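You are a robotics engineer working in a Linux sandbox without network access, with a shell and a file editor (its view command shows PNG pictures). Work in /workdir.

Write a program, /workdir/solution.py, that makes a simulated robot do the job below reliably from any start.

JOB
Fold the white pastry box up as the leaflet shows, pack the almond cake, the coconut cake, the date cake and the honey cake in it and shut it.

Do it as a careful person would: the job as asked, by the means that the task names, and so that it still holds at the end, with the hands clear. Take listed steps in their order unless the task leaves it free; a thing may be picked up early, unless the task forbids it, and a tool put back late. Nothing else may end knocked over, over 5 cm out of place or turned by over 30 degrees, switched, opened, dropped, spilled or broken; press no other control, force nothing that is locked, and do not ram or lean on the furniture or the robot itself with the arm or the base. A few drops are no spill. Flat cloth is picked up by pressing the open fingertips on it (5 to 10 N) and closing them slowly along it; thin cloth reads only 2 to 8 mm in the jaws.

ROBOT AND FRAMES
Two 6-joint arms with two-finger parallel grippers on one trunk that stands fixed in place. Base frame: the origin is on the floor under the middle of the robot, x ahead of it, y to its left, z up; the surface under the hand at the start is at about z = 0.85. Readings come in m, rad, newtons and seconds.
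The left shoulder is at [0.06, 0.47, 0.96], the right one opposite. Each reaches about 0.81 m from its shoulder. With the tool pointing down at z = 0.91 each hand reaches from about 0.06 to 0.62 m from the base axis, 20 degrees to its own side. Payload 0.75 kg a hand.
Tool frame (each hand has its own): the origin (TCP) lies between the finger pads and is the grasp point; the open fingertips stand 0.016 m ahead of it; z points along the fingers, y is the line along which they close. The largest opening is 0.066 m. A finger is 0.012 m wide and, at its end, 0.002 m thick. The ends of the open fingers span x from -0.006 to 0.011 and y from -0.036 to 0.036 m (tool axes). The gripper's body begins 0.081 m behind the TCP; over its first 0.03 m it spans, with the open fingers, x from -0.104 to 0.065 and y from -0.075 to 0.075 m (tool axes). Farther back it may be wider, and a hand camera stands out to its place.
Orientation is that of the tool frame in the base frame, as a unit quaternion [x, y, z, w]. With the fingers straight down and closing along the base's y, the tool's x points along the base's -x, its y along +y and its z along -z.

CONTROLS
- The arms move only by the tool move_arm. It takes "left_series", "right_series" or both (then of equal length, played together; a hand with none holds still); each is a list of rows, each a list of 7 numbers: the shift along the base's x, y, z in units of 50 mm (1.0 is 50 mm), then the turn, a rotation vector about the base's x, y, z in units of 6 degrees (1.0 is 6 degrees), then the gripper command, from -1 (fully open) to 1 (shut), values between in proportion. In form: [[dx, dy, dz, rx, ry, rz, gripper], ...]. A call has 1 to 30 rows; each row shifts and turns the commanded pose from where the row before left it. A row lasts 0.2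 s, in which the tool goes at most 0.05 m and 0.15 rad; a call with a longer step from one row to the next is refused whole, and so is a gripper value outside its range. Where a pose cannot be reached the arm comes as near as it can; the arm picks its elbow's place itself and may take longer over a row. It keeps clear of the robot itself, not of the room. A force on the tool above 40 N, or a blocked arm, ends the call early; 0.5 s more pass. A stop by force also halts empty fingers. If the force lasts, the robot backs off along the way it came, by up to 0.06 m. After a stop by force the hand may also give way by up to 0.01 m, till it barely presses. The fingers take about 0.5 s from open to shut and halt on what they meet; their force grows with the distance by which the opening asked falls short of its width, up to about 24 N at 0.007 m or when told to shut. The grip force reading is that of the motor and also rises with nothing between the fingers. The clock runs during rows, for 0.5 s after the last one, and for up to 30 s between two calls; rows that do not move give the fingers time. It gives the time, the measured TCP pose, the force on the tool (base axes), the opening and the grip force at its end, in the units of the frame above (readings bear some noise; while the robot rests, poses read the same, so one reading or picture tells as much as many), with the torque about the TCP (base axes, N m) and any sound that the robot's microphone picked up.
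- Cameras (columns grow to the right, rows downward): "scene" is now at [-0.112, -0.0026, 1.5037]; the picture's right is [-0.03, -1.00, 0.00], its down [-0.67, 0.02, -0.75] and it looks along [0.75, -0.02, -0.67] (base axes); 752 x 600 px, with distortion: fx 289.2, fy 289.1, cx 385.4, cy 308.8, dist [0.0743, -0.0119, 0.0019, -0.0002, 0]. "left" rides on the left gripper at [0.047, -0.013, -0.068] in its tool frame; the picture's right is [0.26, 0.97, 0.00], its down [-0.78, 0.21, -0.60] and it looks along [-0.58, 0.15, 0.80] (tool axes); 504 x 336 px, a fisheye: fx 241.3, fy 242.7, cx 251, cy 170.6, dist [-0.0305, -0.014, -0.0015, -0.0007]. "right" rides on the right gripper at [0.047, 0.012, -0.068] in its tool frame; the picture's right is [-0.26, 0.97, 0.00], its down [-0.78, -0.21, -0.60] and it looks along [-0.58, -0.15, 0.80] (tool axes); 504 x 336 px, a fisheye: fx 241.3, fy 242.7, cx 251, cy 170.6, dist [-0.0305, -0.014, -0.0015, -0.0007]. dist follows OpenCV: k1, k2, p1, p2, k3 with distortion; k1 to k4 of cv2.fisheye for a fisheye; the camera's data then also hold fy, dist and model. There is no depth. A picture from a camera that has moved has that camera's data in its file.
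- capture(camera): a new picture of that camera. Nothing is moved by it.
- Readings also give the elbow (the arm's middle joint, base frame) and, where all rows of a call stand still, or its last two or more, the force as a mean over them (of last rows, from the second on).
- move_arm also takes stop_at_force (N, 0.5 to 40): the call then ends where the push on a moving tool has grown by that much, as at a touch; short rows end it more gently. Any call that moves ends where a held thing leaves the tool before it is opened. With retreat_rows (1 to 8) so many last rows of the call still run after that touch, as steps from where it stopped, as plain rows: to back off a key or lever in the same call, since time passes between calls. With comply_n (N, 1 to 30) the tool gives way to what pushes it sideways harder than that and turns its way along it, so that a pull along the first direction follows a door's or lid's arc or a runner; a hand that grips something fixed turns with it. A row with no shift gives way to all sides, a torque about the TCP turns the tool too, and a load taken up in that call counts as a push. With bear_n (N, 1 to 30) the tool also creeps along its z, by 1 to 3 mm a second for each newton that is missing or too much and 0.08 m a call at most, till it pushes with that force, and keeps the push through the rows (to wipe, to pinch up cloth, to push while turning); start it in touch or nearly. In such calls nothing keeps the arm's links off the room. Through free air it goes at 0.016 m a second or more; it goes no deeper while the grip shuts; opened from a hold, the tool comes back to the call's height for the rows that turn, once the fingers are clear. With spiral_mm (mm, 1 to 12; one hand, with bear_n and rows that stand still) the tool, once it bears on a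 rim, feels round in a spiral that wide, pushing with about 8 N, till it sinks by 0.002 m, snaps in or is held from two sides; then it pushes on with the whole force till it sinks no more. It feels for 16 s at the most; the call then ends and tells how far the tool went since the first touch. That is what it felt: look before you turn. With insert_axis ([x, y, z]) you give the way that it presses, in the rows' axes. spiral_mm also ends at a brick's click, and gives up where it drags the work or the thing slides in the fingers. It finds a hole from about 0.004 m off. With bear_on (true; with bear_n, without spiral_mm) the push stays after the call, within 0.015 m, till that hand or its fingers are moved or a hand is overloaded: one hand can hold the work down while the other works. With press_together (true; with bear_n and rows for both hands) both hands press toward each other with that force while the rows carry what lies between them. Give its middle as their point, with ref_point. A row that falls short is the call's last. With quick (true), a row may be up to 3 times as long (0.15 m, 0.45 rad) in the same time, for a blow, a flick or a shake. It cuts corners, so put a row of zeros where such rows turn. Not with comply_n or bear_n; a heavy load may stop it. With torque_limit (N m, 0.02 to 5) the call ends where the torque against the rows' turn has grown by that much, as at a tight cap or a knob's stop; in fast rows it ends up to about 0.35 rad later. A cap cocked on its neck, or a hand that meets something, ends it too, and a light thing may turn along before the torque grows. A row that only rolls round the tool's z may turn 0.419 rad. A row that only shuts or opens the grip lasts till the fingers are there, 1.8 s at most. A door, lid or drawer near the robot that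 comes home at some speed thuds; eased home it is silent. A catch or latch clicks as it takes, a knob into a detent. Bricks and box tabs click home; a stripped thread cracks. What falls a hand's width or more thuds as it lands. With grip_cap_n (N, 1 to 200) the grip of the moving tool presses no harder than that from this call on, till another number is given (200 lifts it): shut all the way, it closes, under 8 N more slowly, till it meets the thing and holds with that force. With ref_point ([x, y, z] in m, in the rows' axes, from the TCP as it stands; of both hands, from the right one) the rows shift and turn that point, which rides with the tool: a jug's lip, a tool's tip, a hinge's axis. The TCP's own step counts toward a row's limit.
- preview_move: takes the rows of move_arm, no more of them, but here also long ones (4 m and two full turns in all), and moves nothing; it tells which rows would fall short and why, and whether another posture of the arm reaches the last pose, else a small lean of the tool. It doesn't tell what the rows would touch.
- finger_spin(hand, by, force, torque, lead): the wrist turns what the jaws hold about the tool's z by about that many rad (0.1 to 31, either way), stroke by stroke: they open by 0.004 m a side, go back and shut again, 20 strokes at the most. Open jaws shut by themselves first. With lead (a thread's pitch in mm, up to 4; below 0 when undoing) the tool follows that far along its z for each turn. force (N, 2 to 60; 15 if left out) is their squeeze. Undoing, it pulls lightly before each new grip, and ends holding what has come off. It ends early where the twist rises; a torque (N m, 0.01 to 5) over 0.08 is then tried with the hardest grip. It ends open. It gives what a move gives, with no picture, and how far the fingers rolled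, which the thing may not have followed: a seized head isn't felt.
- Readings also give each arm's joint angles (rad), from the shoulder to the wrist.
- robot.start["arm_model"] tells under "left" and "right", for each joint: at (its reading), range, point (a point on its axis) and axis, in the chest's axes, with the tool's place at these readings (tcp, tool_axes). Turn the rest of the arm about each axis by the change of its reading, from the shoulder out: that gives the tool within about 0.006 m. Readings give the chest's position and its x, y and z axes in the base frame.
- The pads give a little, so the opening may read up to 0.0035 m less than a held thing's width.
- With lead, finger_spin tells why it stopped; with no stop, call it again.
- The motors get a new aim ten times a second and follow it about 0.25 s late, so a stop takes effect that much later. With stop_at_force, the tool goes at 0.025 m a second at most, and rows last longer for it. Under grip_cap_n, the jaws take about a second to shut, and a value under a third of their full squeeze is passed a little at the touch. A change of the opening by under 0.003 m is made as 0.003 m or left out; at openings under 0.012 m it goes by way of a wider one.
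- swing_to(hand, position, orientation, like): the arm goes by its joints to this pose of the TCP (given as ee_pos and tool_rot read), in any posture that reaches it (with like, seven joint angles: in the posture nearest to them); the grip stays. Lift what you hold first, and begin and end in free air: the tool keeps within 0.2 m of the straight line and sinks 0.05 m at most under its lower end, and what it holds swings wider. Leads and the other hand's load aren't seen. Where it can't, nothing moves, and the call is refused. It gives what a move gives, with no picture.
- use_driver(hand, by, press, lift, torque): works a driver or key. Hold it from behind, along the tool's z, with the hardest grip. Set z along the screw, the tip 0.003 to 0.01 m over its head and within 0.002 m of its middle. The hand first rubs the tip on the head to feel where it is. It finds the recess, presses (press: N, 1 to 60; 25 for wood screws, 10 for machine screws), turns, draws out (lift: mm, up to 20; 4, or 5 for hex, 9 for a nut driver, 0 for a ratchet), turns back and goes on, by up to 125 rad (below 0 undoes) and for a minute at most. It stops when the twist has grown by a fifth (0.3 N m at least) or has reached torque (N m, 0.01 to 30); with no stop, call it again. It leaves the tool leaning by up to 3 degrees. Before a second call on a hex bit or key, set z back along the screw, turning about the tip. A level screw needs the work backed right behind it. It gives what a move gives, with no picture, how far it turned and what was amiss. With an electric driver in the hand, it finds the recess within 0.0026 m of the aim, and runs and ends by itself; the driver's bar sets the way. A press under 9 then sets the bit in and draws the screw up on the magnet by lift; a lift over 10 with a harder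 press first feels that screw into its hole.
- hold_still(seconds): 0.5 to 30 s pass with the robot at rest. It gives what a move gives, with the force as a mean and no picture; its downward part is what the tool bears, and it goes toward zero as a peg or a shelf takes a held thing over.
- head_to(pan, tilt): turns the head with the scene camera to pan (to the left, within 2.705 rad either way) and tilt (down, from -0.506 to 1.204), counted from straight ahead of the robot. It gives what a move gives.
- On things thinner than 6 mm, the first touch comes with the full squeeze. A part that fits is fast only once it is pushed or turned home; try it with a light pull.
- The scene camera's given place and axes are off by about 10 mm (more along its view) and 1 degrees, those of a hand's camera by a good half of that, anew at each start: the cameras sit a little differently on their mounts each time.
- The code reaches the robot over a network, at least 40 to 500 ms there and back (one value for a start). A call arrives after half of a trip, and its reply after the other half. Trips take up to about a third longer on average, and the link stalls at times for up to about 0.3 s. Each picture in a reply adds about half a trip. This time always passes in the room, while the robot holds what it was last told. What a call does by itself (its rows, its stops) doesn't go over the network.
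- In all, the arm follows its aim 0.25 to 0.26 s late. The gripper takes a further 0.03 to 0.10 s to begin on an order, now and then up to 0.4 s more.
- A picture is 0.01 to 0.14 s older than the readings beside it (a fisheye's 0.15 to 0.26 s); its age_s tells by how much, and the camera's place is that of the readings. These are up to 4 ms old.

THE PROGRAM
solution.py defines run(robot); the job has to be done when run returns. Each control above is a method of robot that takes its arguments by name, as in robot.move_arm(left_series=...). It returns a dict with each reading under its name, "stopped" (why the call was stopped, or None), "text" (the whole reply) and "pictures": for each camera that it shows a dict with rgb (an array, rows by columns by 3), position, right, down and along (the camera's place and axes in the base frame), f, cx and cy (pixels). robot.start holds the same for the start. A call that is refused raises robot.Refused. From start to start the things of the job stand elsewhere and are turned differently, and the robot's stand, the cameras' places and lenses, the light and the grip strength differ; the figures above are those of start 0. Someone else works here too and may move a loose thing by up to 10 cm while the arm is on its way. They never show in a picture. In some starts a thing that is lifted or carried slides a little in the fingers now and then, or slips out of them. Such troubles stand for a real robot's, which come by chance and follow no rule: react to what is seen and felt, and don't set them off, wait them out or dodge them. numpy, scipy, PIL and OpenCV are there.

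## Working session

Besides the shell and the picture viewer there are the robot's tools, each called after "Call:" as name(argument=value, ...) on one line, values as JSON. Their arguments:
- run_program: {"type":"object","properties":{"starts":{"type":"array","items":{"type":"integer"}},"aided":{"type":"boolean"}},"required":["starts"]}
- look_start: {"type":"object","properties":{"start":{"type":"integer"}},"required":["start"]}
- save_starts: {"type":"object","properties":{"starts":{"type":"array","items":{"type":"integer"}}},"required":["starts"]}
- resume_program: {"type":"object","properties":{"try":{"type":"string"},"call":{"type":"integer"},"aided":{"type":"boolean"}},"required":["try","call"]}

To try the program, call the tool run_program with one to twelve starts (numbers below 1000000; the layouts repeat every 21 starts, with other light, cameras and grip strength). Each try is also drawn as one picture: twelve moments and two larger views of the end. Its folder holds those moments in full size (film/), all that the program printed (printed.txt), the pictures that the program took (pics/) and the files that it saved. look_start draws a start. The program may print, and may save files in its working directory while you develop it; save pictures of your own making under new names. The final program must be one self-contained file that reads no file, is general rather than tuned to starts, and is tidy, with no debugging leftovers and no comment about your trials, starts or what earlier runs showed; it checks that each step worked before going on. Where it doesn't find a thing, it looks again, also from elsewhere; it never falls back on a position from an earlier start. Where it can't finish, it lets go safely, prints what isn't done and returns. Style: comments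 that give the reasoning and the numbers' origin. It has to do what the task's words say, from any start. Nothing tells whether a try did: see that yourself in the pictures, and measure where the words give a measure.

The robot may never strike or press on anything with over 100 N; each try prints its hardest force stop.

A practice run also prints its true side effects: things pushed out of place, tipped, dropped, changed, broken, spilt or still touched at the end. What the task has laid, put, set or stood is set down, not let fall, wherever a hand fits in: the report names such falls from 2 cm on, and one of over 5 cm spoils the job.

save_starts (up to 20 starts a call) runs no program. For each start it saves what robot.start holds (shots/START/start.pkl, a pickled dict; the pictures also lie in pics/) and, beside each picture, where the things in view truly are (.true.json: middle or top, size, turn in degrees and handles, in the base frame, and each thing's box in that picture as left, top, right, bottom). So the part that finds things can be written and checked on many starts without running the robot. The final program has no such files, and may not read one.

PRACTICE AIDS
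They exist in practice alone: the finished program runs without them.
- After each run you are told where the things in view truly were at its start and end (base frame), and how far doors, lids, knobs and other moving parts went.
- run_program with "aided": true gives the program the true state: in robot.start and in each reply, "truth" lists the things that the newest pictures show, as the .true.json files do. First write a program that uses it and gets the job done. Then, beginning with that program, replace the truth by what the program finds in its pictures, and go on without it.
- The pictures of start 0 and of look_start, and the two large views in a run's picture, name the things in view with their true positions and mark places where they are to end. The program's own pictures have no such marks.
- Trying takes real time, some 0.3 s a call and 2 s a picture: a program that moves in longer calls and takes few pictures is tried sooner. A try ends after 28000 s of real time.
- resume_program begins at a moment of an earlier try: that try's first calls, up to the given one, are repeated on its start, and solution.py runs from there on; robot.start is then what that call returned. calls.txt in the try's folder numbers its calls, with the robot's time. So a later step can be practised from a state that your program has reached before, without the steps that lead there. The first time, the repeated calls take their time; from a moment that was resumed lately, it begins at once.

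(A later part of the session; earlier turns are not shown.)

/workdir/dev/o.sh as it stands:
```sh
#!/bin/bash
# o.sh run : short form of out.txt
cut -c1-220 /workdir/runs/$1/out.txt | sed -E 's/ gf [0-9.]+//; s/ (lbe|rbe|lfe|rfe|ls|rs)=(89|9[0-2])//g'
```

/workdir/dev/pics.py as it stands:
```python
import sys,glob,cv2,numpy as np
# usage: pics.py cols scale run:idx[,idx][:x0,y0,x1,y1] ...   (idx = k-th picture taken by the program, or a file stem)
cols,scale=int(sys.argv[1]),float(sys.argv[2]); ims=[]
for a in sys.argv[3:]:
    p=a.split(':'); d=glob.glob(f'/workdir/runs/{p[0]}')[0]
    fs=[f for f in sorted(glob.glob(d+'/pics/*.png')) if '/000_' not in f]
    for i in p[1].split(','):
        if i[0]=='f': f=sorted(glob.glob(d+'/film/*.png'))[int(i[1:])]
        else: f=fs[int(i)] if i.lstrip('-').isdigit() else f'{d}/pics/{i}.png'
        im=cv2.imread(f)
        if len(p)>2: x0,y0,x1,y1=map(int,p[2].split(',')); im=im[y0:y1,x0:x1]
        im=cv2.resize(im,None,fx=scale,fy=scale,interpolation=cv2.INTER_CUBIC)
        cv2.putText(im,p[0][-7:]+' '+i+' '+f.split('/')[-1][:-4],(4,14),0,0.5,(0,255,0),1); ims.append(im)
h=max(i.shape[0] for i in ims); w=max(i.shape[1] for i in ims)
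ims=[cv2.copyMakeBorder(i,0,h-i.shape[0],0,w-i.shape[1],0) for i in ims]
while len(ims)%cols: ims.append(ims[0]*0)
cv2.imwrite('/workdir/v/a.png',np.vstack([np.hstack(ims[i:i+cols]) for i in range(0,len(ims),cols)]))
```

```bash
cd /workdir && dev/o.sh $(ls runs | tail -1) | sed 's/ fw=89//; s/ wt=9.//; s/ iw=89//'; grep gripped runs/$(ls runs | tail -1)/out.txt | cut -c1-100; python3 dev/pics.py 3 1.1 $(ls runs | tail -1):-3,f-2,f-1,f-3,f-4,f-5
```

```text
[141 t=331] carried tip -195.5,-17.9,121.2 off 0.5,0.1,1.2 F 1,4,1 op 34.7 box 323,99,-90 llw=89 rlw=92 
[144 t=333] see left  match 0.57 est 323.1,98.9,-90.1  box 323,99,-90 llw=89 rlw=92 
[146 t=338] gripped date tip 245.1,1.8,6.4 off 1.2,-2.6,-3.6 F 2,-2,1 op 35.3 box 323,99,-90 llw=89 rlw=92 
[147 t=342] over tip -47.2,-22.7,35.6 off -2.2,-2.7,1.8 F -2,1,2 op 31.8 box 323,99,-90 bw=27 llw=89 lid=21 
[148 t=344] down tip -47.2,-23.7,9.6 off -2.2,-3.7,0.8 F -1,-1,1 op 31.8 box 323,99,-90 bw=27 llw=89 lid=21 
[151 t=352] gripped honey tip 201.0,76.8,8.1 off 1.3,0.5,-1.9 F 0,-0,2 op 43.0 box 323,99,-90 bw=27 llw=89 lid=21 rlw=92 
[152 t=356] over tip -17.2,20.3,35.1 off -2.2,-3.7,1.3 F -1,-0,2 op 38.5 box 323,99,-90 bw=27 llw=89 lid=21 
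[153 t=357] down tip -18.0,21.3,10.2 off -3.0,-2.7,1.4 F -2,-0,1 op 38.5 box 323,99,-90 bw=27 llw=89 lid=21 
[156 t=365] gripped coconut tip 275.8,122.4,7.4 off 4.1,2.0,-2.6 F 1,0,2 op 45.2 box 323,99,-90 llw=89 rlw=92 
[157 t=369] over tip 11.9,-23.5,34.0 off -3.1,-3.5,0.2 F -2,-1,2 op 41.4 box 323,99,-90 bw=27 lid=21 rlw=92 
[158 t=370] down tip 14.9,-22.3,8.5 off -0.1,-2.3,-0.3 F -1,-0,2 op 41.4 box 323,99,-90 bw=27 lid=21 rlw=92 
[161 t=378] gripped almond tip 317.0,48.7,7.5 off 1.2,0.2,-2.5 F -0,-0,2 op 45.2 box 322,98,-91 llw=89 
[162 t=382] over tip 42.7,22.8,32.2 off -2.3,-1.2,-1.6 F -2,1,3 op 40.1 box 322,98,-91 bw=28 lid=20 rlw=92 
[163 t=384] down tip 43.8,21.6,9.4 off -1.2,-2.4,0.6 F -1,1,2 op 40.1 box 322,98,-91 bw=28 lid=20 rlw=92 
[167 t=392] see left  match 0.61 est 323.1,98.9,-90.2  box 322,98,-91 bw=28 llw=89 rlw=92 
[169 t=392] packed box 322,98,-91 bw=28 llw=89 rlw=92 
[170 t=397] behind tip -17.0,191.2,88.0 off 3.0,0.5,-0.1 F 6,9,2 op 68.3 box 324,98,-91 bw=28 llw=89 lid=20 lf=66 rlw=92 
[171 t=400] upright tip -20.7,0.3,154.0 off -0.7,1.8,-1.7 F 4,5,2 op 68.3 box 323,99,-90 llw=89 lid=40 lf=66 rlw=92 
[172 t=402] lid 35 tip -20.7,-29.2,139.9 off -0.7,-0.8,-1.3 F 5,5,2 op 68.3 box 323,99,-90 llw=89 lid=44 lf=66 rlw=92 
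[173 t=403] lid 48 tip -21.1,-48.0,122.8 off -1.1,-0.2,-0.4 F 5,6,1 op 68.3 box 323,99,-90 llw=89 lid=51 lf=66 rlw=92 
[174 t=405] lid 60 tip -21.2,-62.0,102.8 off -1.2,-0.3,-0.4 F 5,4,1 op 68.3 box 323,99,-89 llw=89 lid=62 lf=66 rlw=92 
[175 t=409] backed tip 30.0,83.6,17.6 off -0.0,-5.4,-4.4 F -7,8,-0 op 0.0 box 316,101,-92 bw=91 llw=89 lid=62 lf=66 
[176 t=411] astride tip -19.6,-51.9,92.6 off 0.4,-2.4,-0.6 F 1,1,4 op 48.4 box 314,101,-92 bw=91 llw=89 lid=64 lf=79 
[177 t=414] tuck in tip -23.1,-41.2,81.7 off -3.1,3.8,0.9 F 3,-1,2 op 31.8 box 320,105,-97 bw=90 llw=89 lid=69 lf=121 
[178 t=416] entered tip -23.4,-45.5,59.8 off -3.4,4.4,-0.4 F 0,-2,4 op 32.4 box 320,105,-97 bw=90 llw=89 lid=79 lf=121 rlw=92 
[179 t=417] astride off tip -22.6,-64.9,61.6 off -2.6,4.6,1.5 F -5,-2,2 op 68.3 box 293,105,-97 bw=86 llw=89 lid=80 lf=91 rlw=92 
[180 t=419] pressed tip -21.1,-65.6,54.0 off -1.1,6.5,12.2 F -8,-1,28 op 67.7 box 293,103,-97 bw=87 fw=91 llw=89 lid=87 lf=91 
[181 t=422] free tip -171.0,-0.1,149.2 off -1.0,-0.1,-0.8 F -0,-4,-2 op 68.3 box 293,103,-97 bw=87 llw=89 lid=86 lf=90 rlw=92 
[182 t=427] later box 293,103,-97 bw=87 llw=89 lid=86 lf=90 rlw=92 
[184 t=428]  box 293,103,-97 bw=87 llw=89 lid=86 lf=90 rlw=92 
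[146 t=338] gripped date tip 245.1,1.8,6.4 off 1.2,-2.6,-3.6 F 2,-2,1 op 35.3 gf 1.5 box 323,99,-90 
[151 t=352] gripped honey tip 201.0,76.8,8.1 off 1.3,0.5,-1.9 F 0,-0,2 op 43.0 gf 1.9 box 323,99,-90
[156 t=365] gripped coconut tip 275.8,122.4,7.4 off 4.1,2.0,-2.6 F 1,0,2 op 45.2 gf 3.3 box 323,99,-
[161 t=378] gripped almond tip 317.0,48.7,7.5 off 1.2,0.2,-2.5 F -0,-0,2 op 45.2 gf 6.1 box 322,98,-
```

View /workdir/v/a.png

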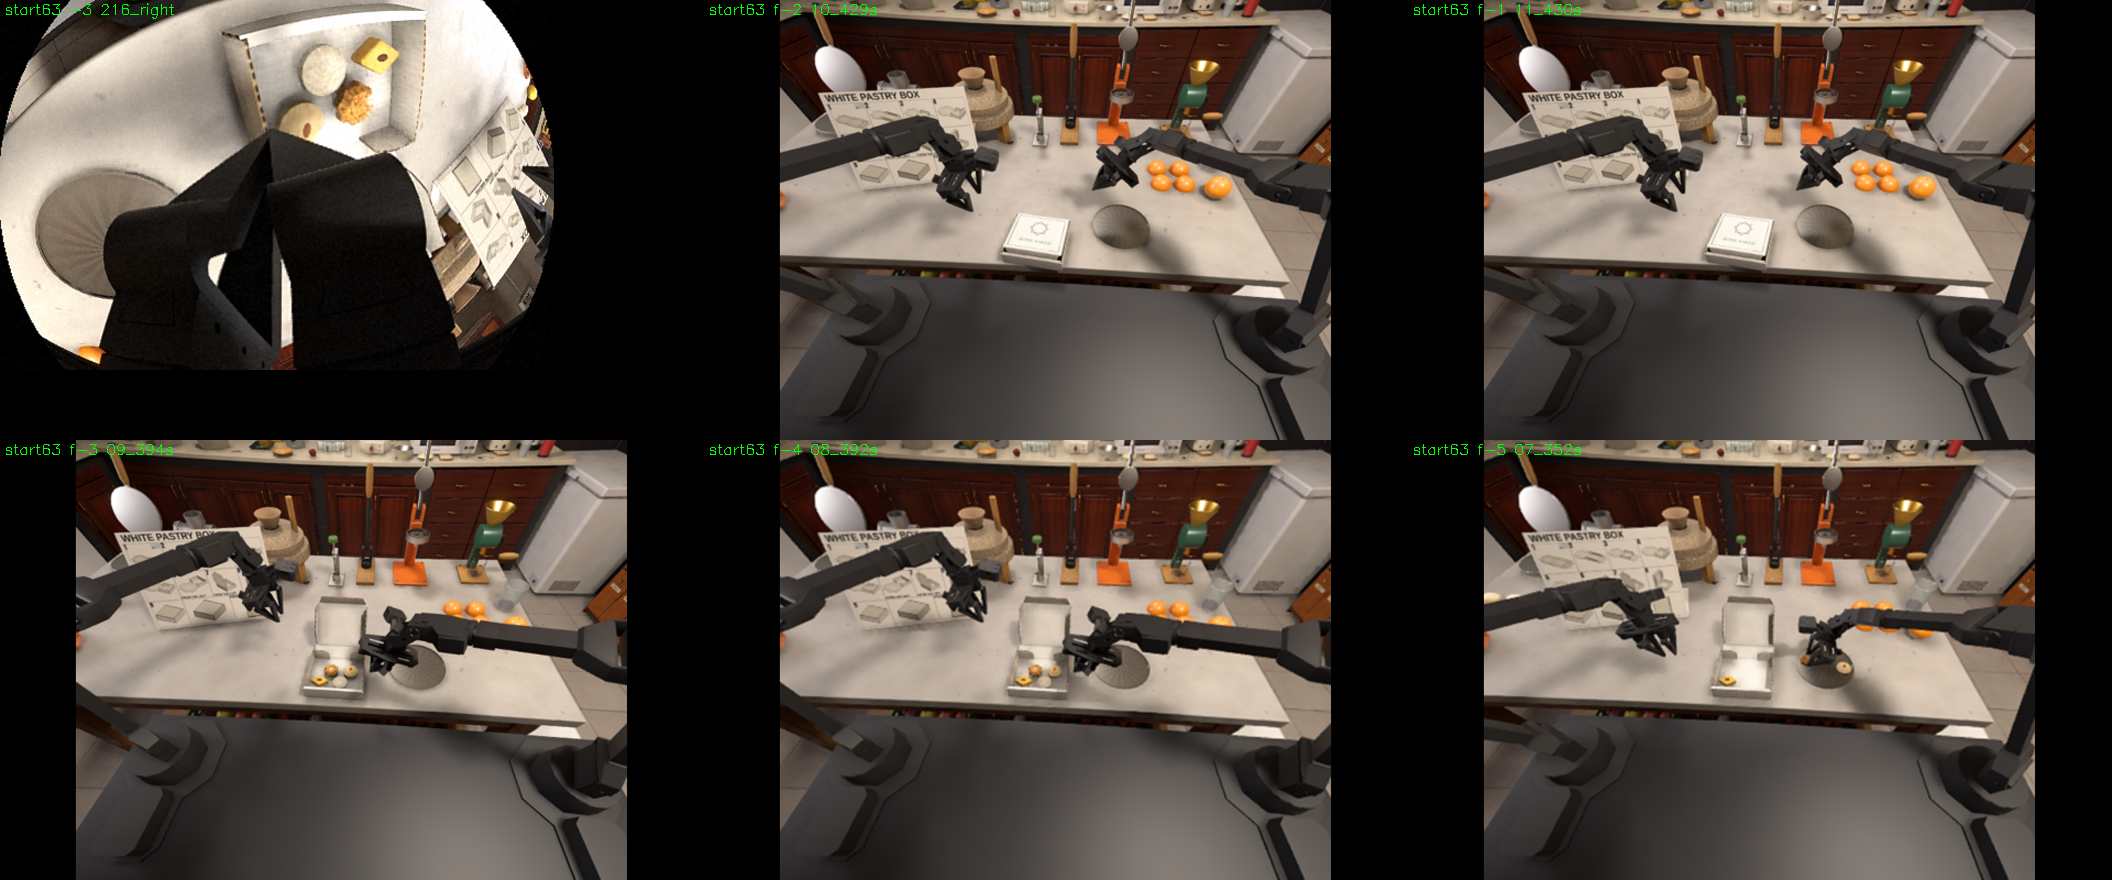

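```bash
cd /workdir; wc -l dev/*.py dev/*.sh; cat dev/p1_geom.py
```

```text
    33 dev/cam.py
    23 dev/clear.py
    83 dev/dbg.py
    30 dev/errfit.py
    57 dev/fake.py
    23 dev/fr.py
    28 dev/fr2.py
    50 dev/fr3.py
    26 dev/fr4.py
    11 dev/leaf.py
    21 dev/lib.py
   171 dev/p1_geom.py
   245 dev/p2_box.py
   151 dev/p3_belief.py
   164 dev/p4_motion.py
    17 dev/pics.py
    13 dev/rect.py
    54 dev/rect2.py
    33 dev/t1.py
    14 dev/t2.py
    57 dev/t3.py
    18 dev/t4.py
    10 dev/t5.py
     9 dev/t6.py
    15 dev/t7.py
    16 dev/t8.py
    18 dev/t9.py
    21 dev/tips.py
    77 dev/x1.py
    14 dev/x10.py
    21 dev/x11.py
    44 dev/x12.py
    13 dev/x13.py
    11 dev/x14.py
     9 dev/x15.py
    36 dev/x2.py
    93 dev/x3.py
    77 dev/x4.py
    80 dev/x5.py
    72 dev/x6.py
    27 dev/x7.py
    15 dev/x8.py
   121 dev/x9.py
   219 dev/xh.py
   114 dev/xl.py
     4 dev/dry.sh
     2 dev/mk.sh
     3 dev/o.sh
  2463 total
import numpy as np
import cv2
from scipy.ndimage import gaussian_filter1d, map_coordinates
from scipy.spatial.transform import Rotation

DEG = np.pi / 180
X, Y, Z = np.eye(3)
HANDS = ("left", "right")
TABLE = 0.85


# ---------------------------------------------------------------- rigid motions

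def unit(v):
    v = np.asarray(v, float)
    return v / np.linalg.norm(v, axis=-1, keepdims=True)


def turn(rotvec):
    return cv2.Rodrigues(np.asarray(rotvec, float))[0]


def rotvec(R):
    return Rotation.from_matrix(R).as_rotvec()


def pose(R=np.eye(3), p=(0, 0, 0)):
    T = np.eye(4)
    T[:3, :3], T[:3, 3] = R, p
    return T


def inverse(T):
    return pose(T[:3, :3].T, -T[:3, :3].T @ T[:3, 3])


def apply(T, points):
    return np.asarray(points, float) @ T[:3, :3].T + T[:3, 3]


def about(point, axis, angle):
    R = turn(np.asarray(axis, float) * angle)
    return pose(R, point - R @ point)


def nudge(six):
    return pose(turn(six[3:6]), six[:3])


def blend(A, B, t):
    R = turn(t * rotvec(B[:3, :3] @ A[:3, :3].T)) @ A[:3, :3]
    return pose(R, (1 - t) * A[:3, 3] + t * B[:3, 3])


def wrap(a):
    return (a + np.pi) % (2 * np.pi) - np.pi


# ---------------------------------------------------------------- the arm's joints

# Measured over free moves, to 1 mm at the tool: each joint's lag from friction, and its sag for
# the level reach of upper arm (per m), forearm (per m) and hand (per unit of its axis).
FRICTION = np.array([0.33, 0.49, 0.47, 0.16, 0.12, 0.29]) * DEG
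SAG = np.array([[0, 0, 0], [2.7, 2.1, 0.26], [0, 1.8, 0], [0, 0, 0.53], [0, 0, 0.42], [0, 0, 0]]) * DEG
STIFFNESS = np.array([80, 400, 350, 80, 80, 15.0])    # N m per rad, roughly


class Chain:
    """The six joints of one arm, from robot.start["arm_model"] (its third entry is a dummy)."""

    def __init__(self, model, chest):
        real = [0, 1, 3, 4, 5, 6]
        self.at = np.array(model["at"])[real]
        self.range = np.array(model["range"])[real]
        self.point = np.array(model["point"])[real] + chest
        self.axis = unit(np.array(model["axis"])[real])
        axes = Rotation.from_matrix(np.array(model["tool_axes"]).T).as_matrix()
        self.tool = pose(axes, np.array(model["tcp"]) + chest)
        self.zero = self.links(np.zeros(6))

    def links(self, q):
        """The tool's pose, and a point on each joint's axis and that axis."""
        T, points, axes = np.eye(4), [], []
        for point, axis, angle in zip(self.point, self.axis, q - self.at):
            points.append(apply(T, point))
            axes.append(T[:3, :3] @ axis)
            T = T @ about(point, axis, angle)
        return T @ self.tool, np.array(points), np.array(axes)

    def forward(self, q):
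        """The tool's pose, and its shift and turn for each joint's radian."""
        T, points, axes = self.links(q)
        return T, np.vstack([np.cross(axes, T[:3, 3] - points).T, axes.T])

    def sag(self, q):
        """By how much each joint hangs behind its command under the arm's weight."""
        T, points, axes = self.links(q)
        levers = np.array([points[2] - points[1], points[4] - points[2], T[:3, 2]])
        return (SAG * np.cross(axes[:, None], levers)[..., 2]).sum(1)

    def solve(self, T, q):
        """Joint angles near q for the pose T, and the distance that is left (m)."""
        for _ in range(40):
            now, J = self.forward(q)
            miss = np.r_[T[:3, 3] - now[:3, 3], 0.2 * rotvec(T[:3, :3] @ now[:3, :3].T)]
            if np.linalg.norm(miss) < 2e-5:
                break
            J[3:] *= 0.2
            step = np.linalg.solve(J.T @ J + 1e-5 * np.eye(6), J.T @ miss)
            q = np.clip(q + step * min(1, 0.4 / np.abs(step).max()), *self.range.T)
        return q, np.linalg.norm(miss)

    def postures(self, T):
        """The joint angles for a pose with the wrist bent down and up; none beyond the arm's reach."""
        rest, points, axes = self.zero
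        side, shoulder = axes[0, 2], points[1]
        R = T[:3, :3] @ rest[:3, :3].T
        x, y, z = T[:3, 3] - R @ (rest[:3, 3] - points[4]) - shoulder
        upper, fore = points[2] - shoulder, points[4] - points[2]
        a, b, c = np.linalg.norm(upper), np.linalg.norm(fore), np.linalg.norm([x, y, z])
        if not 0.1 < c < a + b:
            return []
        rise = np.arctan2(np.hypot(x, y), z)
        lean = rise - np.arccos((a * a + c * c - b * b) / (2 * a * c)) - np.arctan2(upper[0], upper[2])
        pitch = rise + np.arccos((b * b + c * c - a * a) / (2 * b * c)) - np.arctan2(fore[0], fore[2])
        heading = np.arctan2(y, x)
        W = turn(-pitch * Y) @ turn(-heading * Z) @ R
        return [np.array([side * heading, lean, pitch - lean, side * np.arctan2(s * W[1, 2], s * W[0, 2]),
                          s * np.arccos(np.clip(W[2, 2], -1, 1)), side * np.arctan2(s * W[2, 1], -s * W[2, 0])])
                for s in (1, -1)]


# ---------------------------------------------------------------- cameras

def given_pose(pic):
    R = Rotation.from_matrix(np.array([pic["right"], pic["down"], pic["along"]]).T).as_matrix()
    return pose(R, pic["position"])


def project(pic, camera, points):
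    """Pixels of base-frame points, for a camera that stands at the pose `camera`."""
    x, y, z = apply(inverse(camera), np.atleast_2d(points)).T
    k = pic["dist"]
    if pic["model"] == "fisheye":
        r = np.hypot(x, y) + 1e-12
        a = np.minimum(np.arctan2(r, z), 1.6)
        scale = a * (1 + k[0] * a**2 + k[1] * a**4 + k[2] * a**6 + k[3] * a**8) / r
        x, y = x * scale, y * scale
    else:
        x, y = x / np.maximum(z, 1e-3), y / np.maximum(z, 1e-3)
        r2 = x * x + y * y
        capped = np.minimum(r2, 4.0)
        scale = 1 + k[0] * capped + k[1] * capped**2 + k[4] * capped**3
        x, y = (x * scale + 2 * k[2] * x * y + k[3] * (r2 + 2 * x * x),
                y * scale + k[2] * (r2 + 2 * y * y) + 2 * k[3] * x * y)
    return np.c_[pic["f"] * x + pic["cx"], pic["fy"] * y + pic["cy"]]


def rays(pic, camera, pixels):
    K = np.array([[pic["f"], 0, pic["cx"]], [0, pic["fy"], pic["cy"]], [0, 0, 1.0]])
    undo = cv2.fisheye.undistortPoints if pic["model"] == "fisheye" else cv2.undistortPoints
    flat = undo(np.asarray(pixels, float).reshape(-1, 1, 2), K, np.array(pic["dist"], float))[:, 0]
    return unit(np.c_[flat, np.ones(len(flat))] @ camera[:3, :3].T)


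def plan_view(pic, camera, frame, us, vs, image=None):
    """The picture as it lies on the x-y plane of `frame`: columns at us, rows at vs."""
    u, v = np.meshgrid(us, vs)
    px = project(pic, camera, apply(frame, np.c_[u.ravel(), v.ravel(), np.zeros(u.size)]))
    px = px.astype(np.float32).reshape(u.shape + (2,))
    return cv2.remap(pic["rgb"] if image is None else image, px[..., 0], px[..., 1], cv2.INTER_LINEAR)
```

```bash
cd /workdir; cat dev/p2_box.py
```

```text
# ---------------------------------------------------------------- the box
# Box frame: origin on the table under the middle of the floor panel, u to the right,
# v toward the lid, w up. All sizes were measured on the flat blank.

CARD = 0.0028                      # thickness; the creases lie in the middle of it
HALF_U, HALF_V = 0.0865, 0.0765    # floor panel, middle to crease
WALL = 0.0455                      # crease to rim
EAR_V = 0.0731                     # the ears' creases
LID_U, LID_V, TUCK_V = 0.0826, 0.1222, 0.265
ROLL_V = (-0.1214, -0.1283)        # the two creases of the front wall's top


def mirrored(half):
    return half + [(-u, v) for u, v in half[::-1]]


def build_panels():
    """name: (parent, a point on the crease, the axis that folds it up, convex outline)."""
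    rim = HALF_U + WALL
    panels = {
        "floor": (None, (0, 0), X, mirrored([(HALF_U, -HALF_V), (HALF_U, HALF_V)])),
        "front": ("floor", (0, -HALF_V), -X, mirrored([(HALF_U, ROLL_V[0]), (HALF_U, -HALF_V)])),
        "top": ("front", (0, ROLL_V[0]), -X, mirrored([(0.0835, ROLL_V[1]), (0.0835, ROLL_V[0])])),
        "inner": ("top", (0, ROLL_V[1]), -X, mirrored([(0.0815, -0.172), (0.0835, ROLL_V[1])])),
        "back": ("floor", (0, HALF_V), X, mirrored([(HALF_U, HALF_V), (HALF_U, LID_V)])),
        "lid": ("back", (0, LID_V), X, mirrored([(LID_U, LID_V), (LID_U, TUCK_V)])),
        "tuck": ("lid", (0, TUCK_V), X, mirrored([(0.0765, TUCK_V), (0.0655, 0.302)])),
    }
    halves = {
        "side": ("floor", (HALF_U, 0), -Y,
                 [(HALF_U, -EAR_V), (rim, -EAR_V), (rim, EAR_V), (HALF_U, EAR_V)]),
        "front ear": ("side", (0.11, -EAR_V), -X,
                      [(0.0895, -0.1324), (0.12, -0.1324), (0.1304, -0.112), (0.1304, -EAR_V),
                       (0.0895, -EAR_V)]),
        "back ear": ("side", (0.11, EAR_V), X,
                     [(0.0895, EAR_V), (0.1304, EAR_V), (0.1304, 0.105), (0.12, 0.1256),
                      (0.0895, 0.1256)]),
        "wing": ("lid", (LID_U, 0.19), -Y,
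                 [(LID_U, 0.128), (0.093, 0.132), (0.103, 0.141), (0.112, 0.154), (0.12, 0.17),
                  (0.12, 0.244), (LID_U, 0.2575)]),
    }
    for which, s in (("left", -1), ("right", 1)):
        for name, (parent, (u, v), axis, outline) in halves.items():
            parent = f"{which} side" if parent == "side" else parent
            panels[f"{which} {name}"] = (parent, (s * u, v), axis * (1, s, 1),
                                         [(s * a, b) for a, b in outline[::s]])
    return panels


PANELS = build_panels()
NAMES = list(PANELS)
FLAPS = NAMES[1:]
OUTLINES = [np.array(PANELS[name][3]) for name in NAMES]
CUT, CREASE = 0, 1


def panel_poses(angles):
    """For each panel, the map from its place in the flat blank (w = 0 mid-card) to the box frame."""
    poses = {"floor": pose(p=(0, 0, CARD / 2))}
    for name, angle in zip(FLAPS, angles):
        parent, point, axis, _ = PANELS[name]
        poses[name] = poses[parent] @ about(np.r_[point, 0.0], axis, angle)
    return poses


def depth_inside(outline, points):
    """How far flat points lie inside a counter-clockwise convex outline."""
    along = unit(np.roll(outline, -1, 0) - outline)
    inward = np.c_[-along[:, 1], along[:, 0]]
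    return (points @ inward.T - (outline * inward).sum(1)).min(-1)


def build_marks(step=0.005):
    """Points on the cut edges and creases: panel, kind, place, and the way out of the panel."""
    marks = []
    for k, name in enumerate(NAMES):
        lines = list(zip(OUTLINES[k], np.roll(OUTLINES[k], -1, 0)))
        if name == "floor":    # the two slots for the tabs, drawn clockwise as they are holes
            for u0, u1 in ((0.029, 0.066), (-0.066, -0.029)):
                slot = np.array([(u0, -0.0725), (u0, -0.068), (u1, -0.068), (u1, -0.0725)])
                lines += zip(slot, np.roll(slot, -1, 0))
        for a, b in lines:
            n = max(1, int(np.linalg.norm(b - a) / step))
            out = unit([b[1] - a[1], a[0] - b[0]])
            for point in a + np.outer((np.arange(n) + 0.5) / n, b - a):
                if name == "inner" and out[1] < -0.9 and 0.031 < abs(point[0]) < 0.064:
                    point = point + 0.003 * out    # the tabs
                beyond = [NAMES[j] for j, o in enumerate(OUTLINES)
                          if j != k and depth_inside(o, point + 0.001 * out) > 0]
                if not beyond:
                    marks.append((k, CUT, *point, *out))
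                elif beyond[0] == PANELS[name][0]:
                    marks.append((k, CREASE, *point, *out))
    marks = np.array(marks)
    zero = np.zeros(len(marks))
    return marks[:, 0].astype(int), marks[:, 1].astype(int), np.c_[marks[:, 2:4], zero], np.c_[marks[:, 4:6], zero]


MARK_PANEL, MARK_KIND, MARK_PLACE, MARK_OUT = build_marks()


def lineage(name):
    return [] if name == "floor" else [name] + lineage(PANELS[name][0])


CARRIES = np.array([[flap in lineage(name) for flap in FLAPS] for name in NAMES])


def hidden(poses, eye, points, own):
    """Which box-frame points have another panel between them and the eye."""
    covered = np.zeros(len(points), bool)
    for k, name in enumerate(NAMES):
        back = inverse(poses[name])
        e, p = apply(back, eye), apply(back, points)
        crossing = (e[2] * p[:, 2] < 0) & (np.abs(p[:, 2]) > 0.4 * CARD) & (own != k)
        if crossing.any():
            t = e[2] / (e[2] - p[crossing, 2])
            through = e[:2] + t[:, None] * (p[crossing, :2] - e[:2])
            covered[crossing] |= depth_inside(OUTLINES[k], through) > -0.001
    return covered


class Photo:
    """One picture, with what is needed to look for the box's edges in it."""

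    def __init__(self, pic):
        self.pic = pic
        self.grey = pic["rgb"].astype(np.float32).mean(2)
        # The robot is black and a fisheye's corners are too: no card is to be found there.
        dark = cv2.GaussianBlur(self.grey, (0, 0), 1.2) < 0.36 * np.percentile(self.grey, 92)
        dark = cv2.morphologyEx(dark.astype(np.uint8), cv2.MORPH_OPEN, np.ones((5, 5), np.uint8))
        dark[[0, -1]] = dark[:, [0, -1]] = 1
        self.blind = cv2.dilate(dark, np.ones((7, 7), np.uint8)).astype(np.float32)

    def sample(self, image, px):
        px = px.astype(np.float32)
        return cv2.remap(image, px[..., 0], px[..., 1], cv2.INTER_LINEAR, borderMode=cv2.BORDER_REPLICATE)

    def marks(self, camera, angles):
        """The marks in sight of a camera (box frame): indices, pixels, normals, and the pixels'
        motion along the normals for a small move of the box and for each flap's angle."""
        poses = panel_poses(angles)
        T = np.array([poses[name] for name in NAMES])[MARK_PANEL]
        eye, face = camera[:3, 3], T[:, :3, 2]
        points = np.einsum("nij,nj->ni", T[:, :3, :3], MARK_PLACE) + T[:, :3, 3]
        out = np.einsum("nij,nj->ni", T[:, :3, :3], MARK_OUT)
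        facing = (unit(eye - points) * face).sum(1)
        points = points + np.sign(facing)[:, None] * face * CARD / 2
        px = project(self.pic, camera, points)
        keep = (self.sample(self.blind, px[None])[0] < 0.5) & (np.abs(facing) > 0.12)
        keep &= (points - eye) @ camera[:3, 2] > 0.01
        keep[keep] = ~hidden(poses, eye, points[keep], MARK_PANEL[keep])
        index = np.flatnonzero(keep)
        points, px, out, face = points[index], px[index], out[index], face[index]
        slope = np.stack([project(self.pic, camera, points + 1e-4 * e) - px for e in (X, Y, Z)], -1) / 1e-4
        along = unit(np.einsum("nij,nj->ni", slope, np.cross(face, out)))
        normal = np.c_[-along[:, 1], along[:, 0]]
        normal *= np.sign(np.einsum("ni,nij,nj->n", normal, slope, out))[:, None]
        g = np.einsum("ni,nij->nj", normal, slope)
        J = [g, np.cross(points, g)]
        for j, name in enumerate(FLAPS):
            parent, point, axis, _ = PANELS[name]
            swing = np.cross(poses[parent][:3, :3] @ axis, points - apply(poses[parent], np.r_[point, 0]))
            J.append(((swing * g).sum(1) * CARRIES[MARK_PANEL[index], j])[:, None])
        return index, px, normal, np.hstack(J)

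    def candidates(self, index, px, normal, angles, reach):
        """For each mark the four best edges of its kind along its normal: offsets and merits."""
        s = np.arange(-reach - 3, reach + 3.01, 0.5)
        line = px[:, None] + s[:, None] * normal[:, None]
        along = np.c_[normal[:, 1], -normal[:, 0]][:, None]
        profile = np.mean([self.sample(self.grey, line + k * along) for k in (-2, -1, 0, 1, 2)], 0)
        fall = -gaussian_filter1d(profile, 1.8, order=1, mode="nearest") * 5
        furrow = gaussian_filter1d(profile, 3.6, order=2, mode="nearest") * 45
        bent = np.abs(np.r_[0, angles][MARK_PANEL[index]]) > 15 * DEG
        crease = (MARK_KIND[index] == CREASE)[:, None]
        # A cut edge mostly falls from white card to a darker ground; a flat crease is a
        # dark furrow, a bent one a step either way.
        merit = np.where(crease, np.where(bent[:, None], 0.5 * np.abs(fall), furrow),
                         np.maximum(fall, -0.25 * fall))
        offset, strength = peaks(merit * (self.sample(self.blind, line) < 0.5), s)
        return offset, strength**2 / (strength**2 + 25)

    def fit(self, camera, angles, prior, rng):
        """Match the model to the picture. `prior` is the covariance of (box move, flap angles).
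        Gives that change, the information about it, and the share of marks that found an edge."""
        root = np.linalg.cholesky(prior + 1e-12 * np.eye(len(prior)))
        z, spread = np.zeros(len(prior)), 1.0
        for stage in range(5):
            y = root @ z
            index, px, normal, J = self.marks(inverse(nudge(y)) @ camera, angles + y[6:])
            if len(index) < 25:
                return None
            A = J @ root
            sigma = np.percentile(np.linalg.norm(A, axis=1), 85) * spread
            reach = int(np.clip(3 * sigma, 4, 45))
            offset, merit = self.candidates(index, px, normal, angles + y[6:], reach)
            step = np.zeros(len(z))
            if reach > 4:
                step = search(A, offset, merit, z, spread, sigma, reach, rng)
            for width in (2.0, 1.5, 1.0, 1.0):
                miss = offset - (A @ step)[:, None]
                match = merit * np.exp(-0.5 * (miss / width) ** 2)
                weight = match / (match.sum(1, keepdims=True) + 0.1)
                # Neighbouring marks err together, so each counts as good to 2 px only.
                w = weight.sum(1) / 2.0**2
                step = step + np.linalg.solve(A.T @ (w[:, None] * A) + np.eye(len(z)),
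                                              A.T @ (weight * miss).sum(1) / 2.0**2 - z - step)
            z = z + step
            spread *= 0.35
            if stage and reach <= 4:
                break
        return root @ z, J.T @ (w[:, None] * J), index, match.max(1)


def peaks(profiles, s):
    """Places and heights of the four highest peaks in each row, sampled at the offsets s."""
    inner = profiles[:, 1:-1]
    heights = np.where((inner > profiles[:, :-2]) & (inner >= profiles[:, 2:]), np.maximum(inner, 0), 0)
    heights[:, :4] = heights[:, -4:] = 0
    best = np.argsort(-heights, axis=1)[:, :4]
    rows = np.arange(len(profiles))[:, None]
    a, b, c = (profiles[rows, best + k] for k in range(3))
    places = s[best + 1] + 0.25 * (a - c) / np.minimum(a - 2 * b + c, -1e-6)
    return np.where(heights[rows, best] > 0, places, 0), heights[rows, best]


def search(A, offset, merit, z, spread, sigma, reach, rng):
    """Cross-entropy search for the step that lays most marks on edges, from blurred to sharp."""
    grid = np.arange(-reach - 1, reach + 1.01, 0.5)
    rows = np.arange(len(A)) * len(grid)
    mean, root = np.zeros(len(z)), spread * np.eye(len(z))
    for width in np.geomspace(max(0.45 * min(sigma, 15), 1.5), 1.3, 6):
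        table = (merit[..., None] * np.exp(-0.5 * ((grid - offset[..., None]) / width) ** 2)).max(1)
        table[:, [0, -1]] = 0
        steps = mean + rng.standard_normal((700, len(z))) @ root.T
        steps[0] = mean
        cells = np.clip(np.rint((steps @ A.T - grid[0]) * 2), 0, len(grid) - 1).astype(int)
        score = table.ravel()[cells + rows].sum(1) - 0.7 * ((z + steps) ** 2).sum(1)
        elite = steps[np.argsort(-score)[:40]]
        mean = elite.mean(0)
        root = np.linalg.cholesky(np.cov(elite.T) + 0.08 * root @ root.T)
    return mean
```

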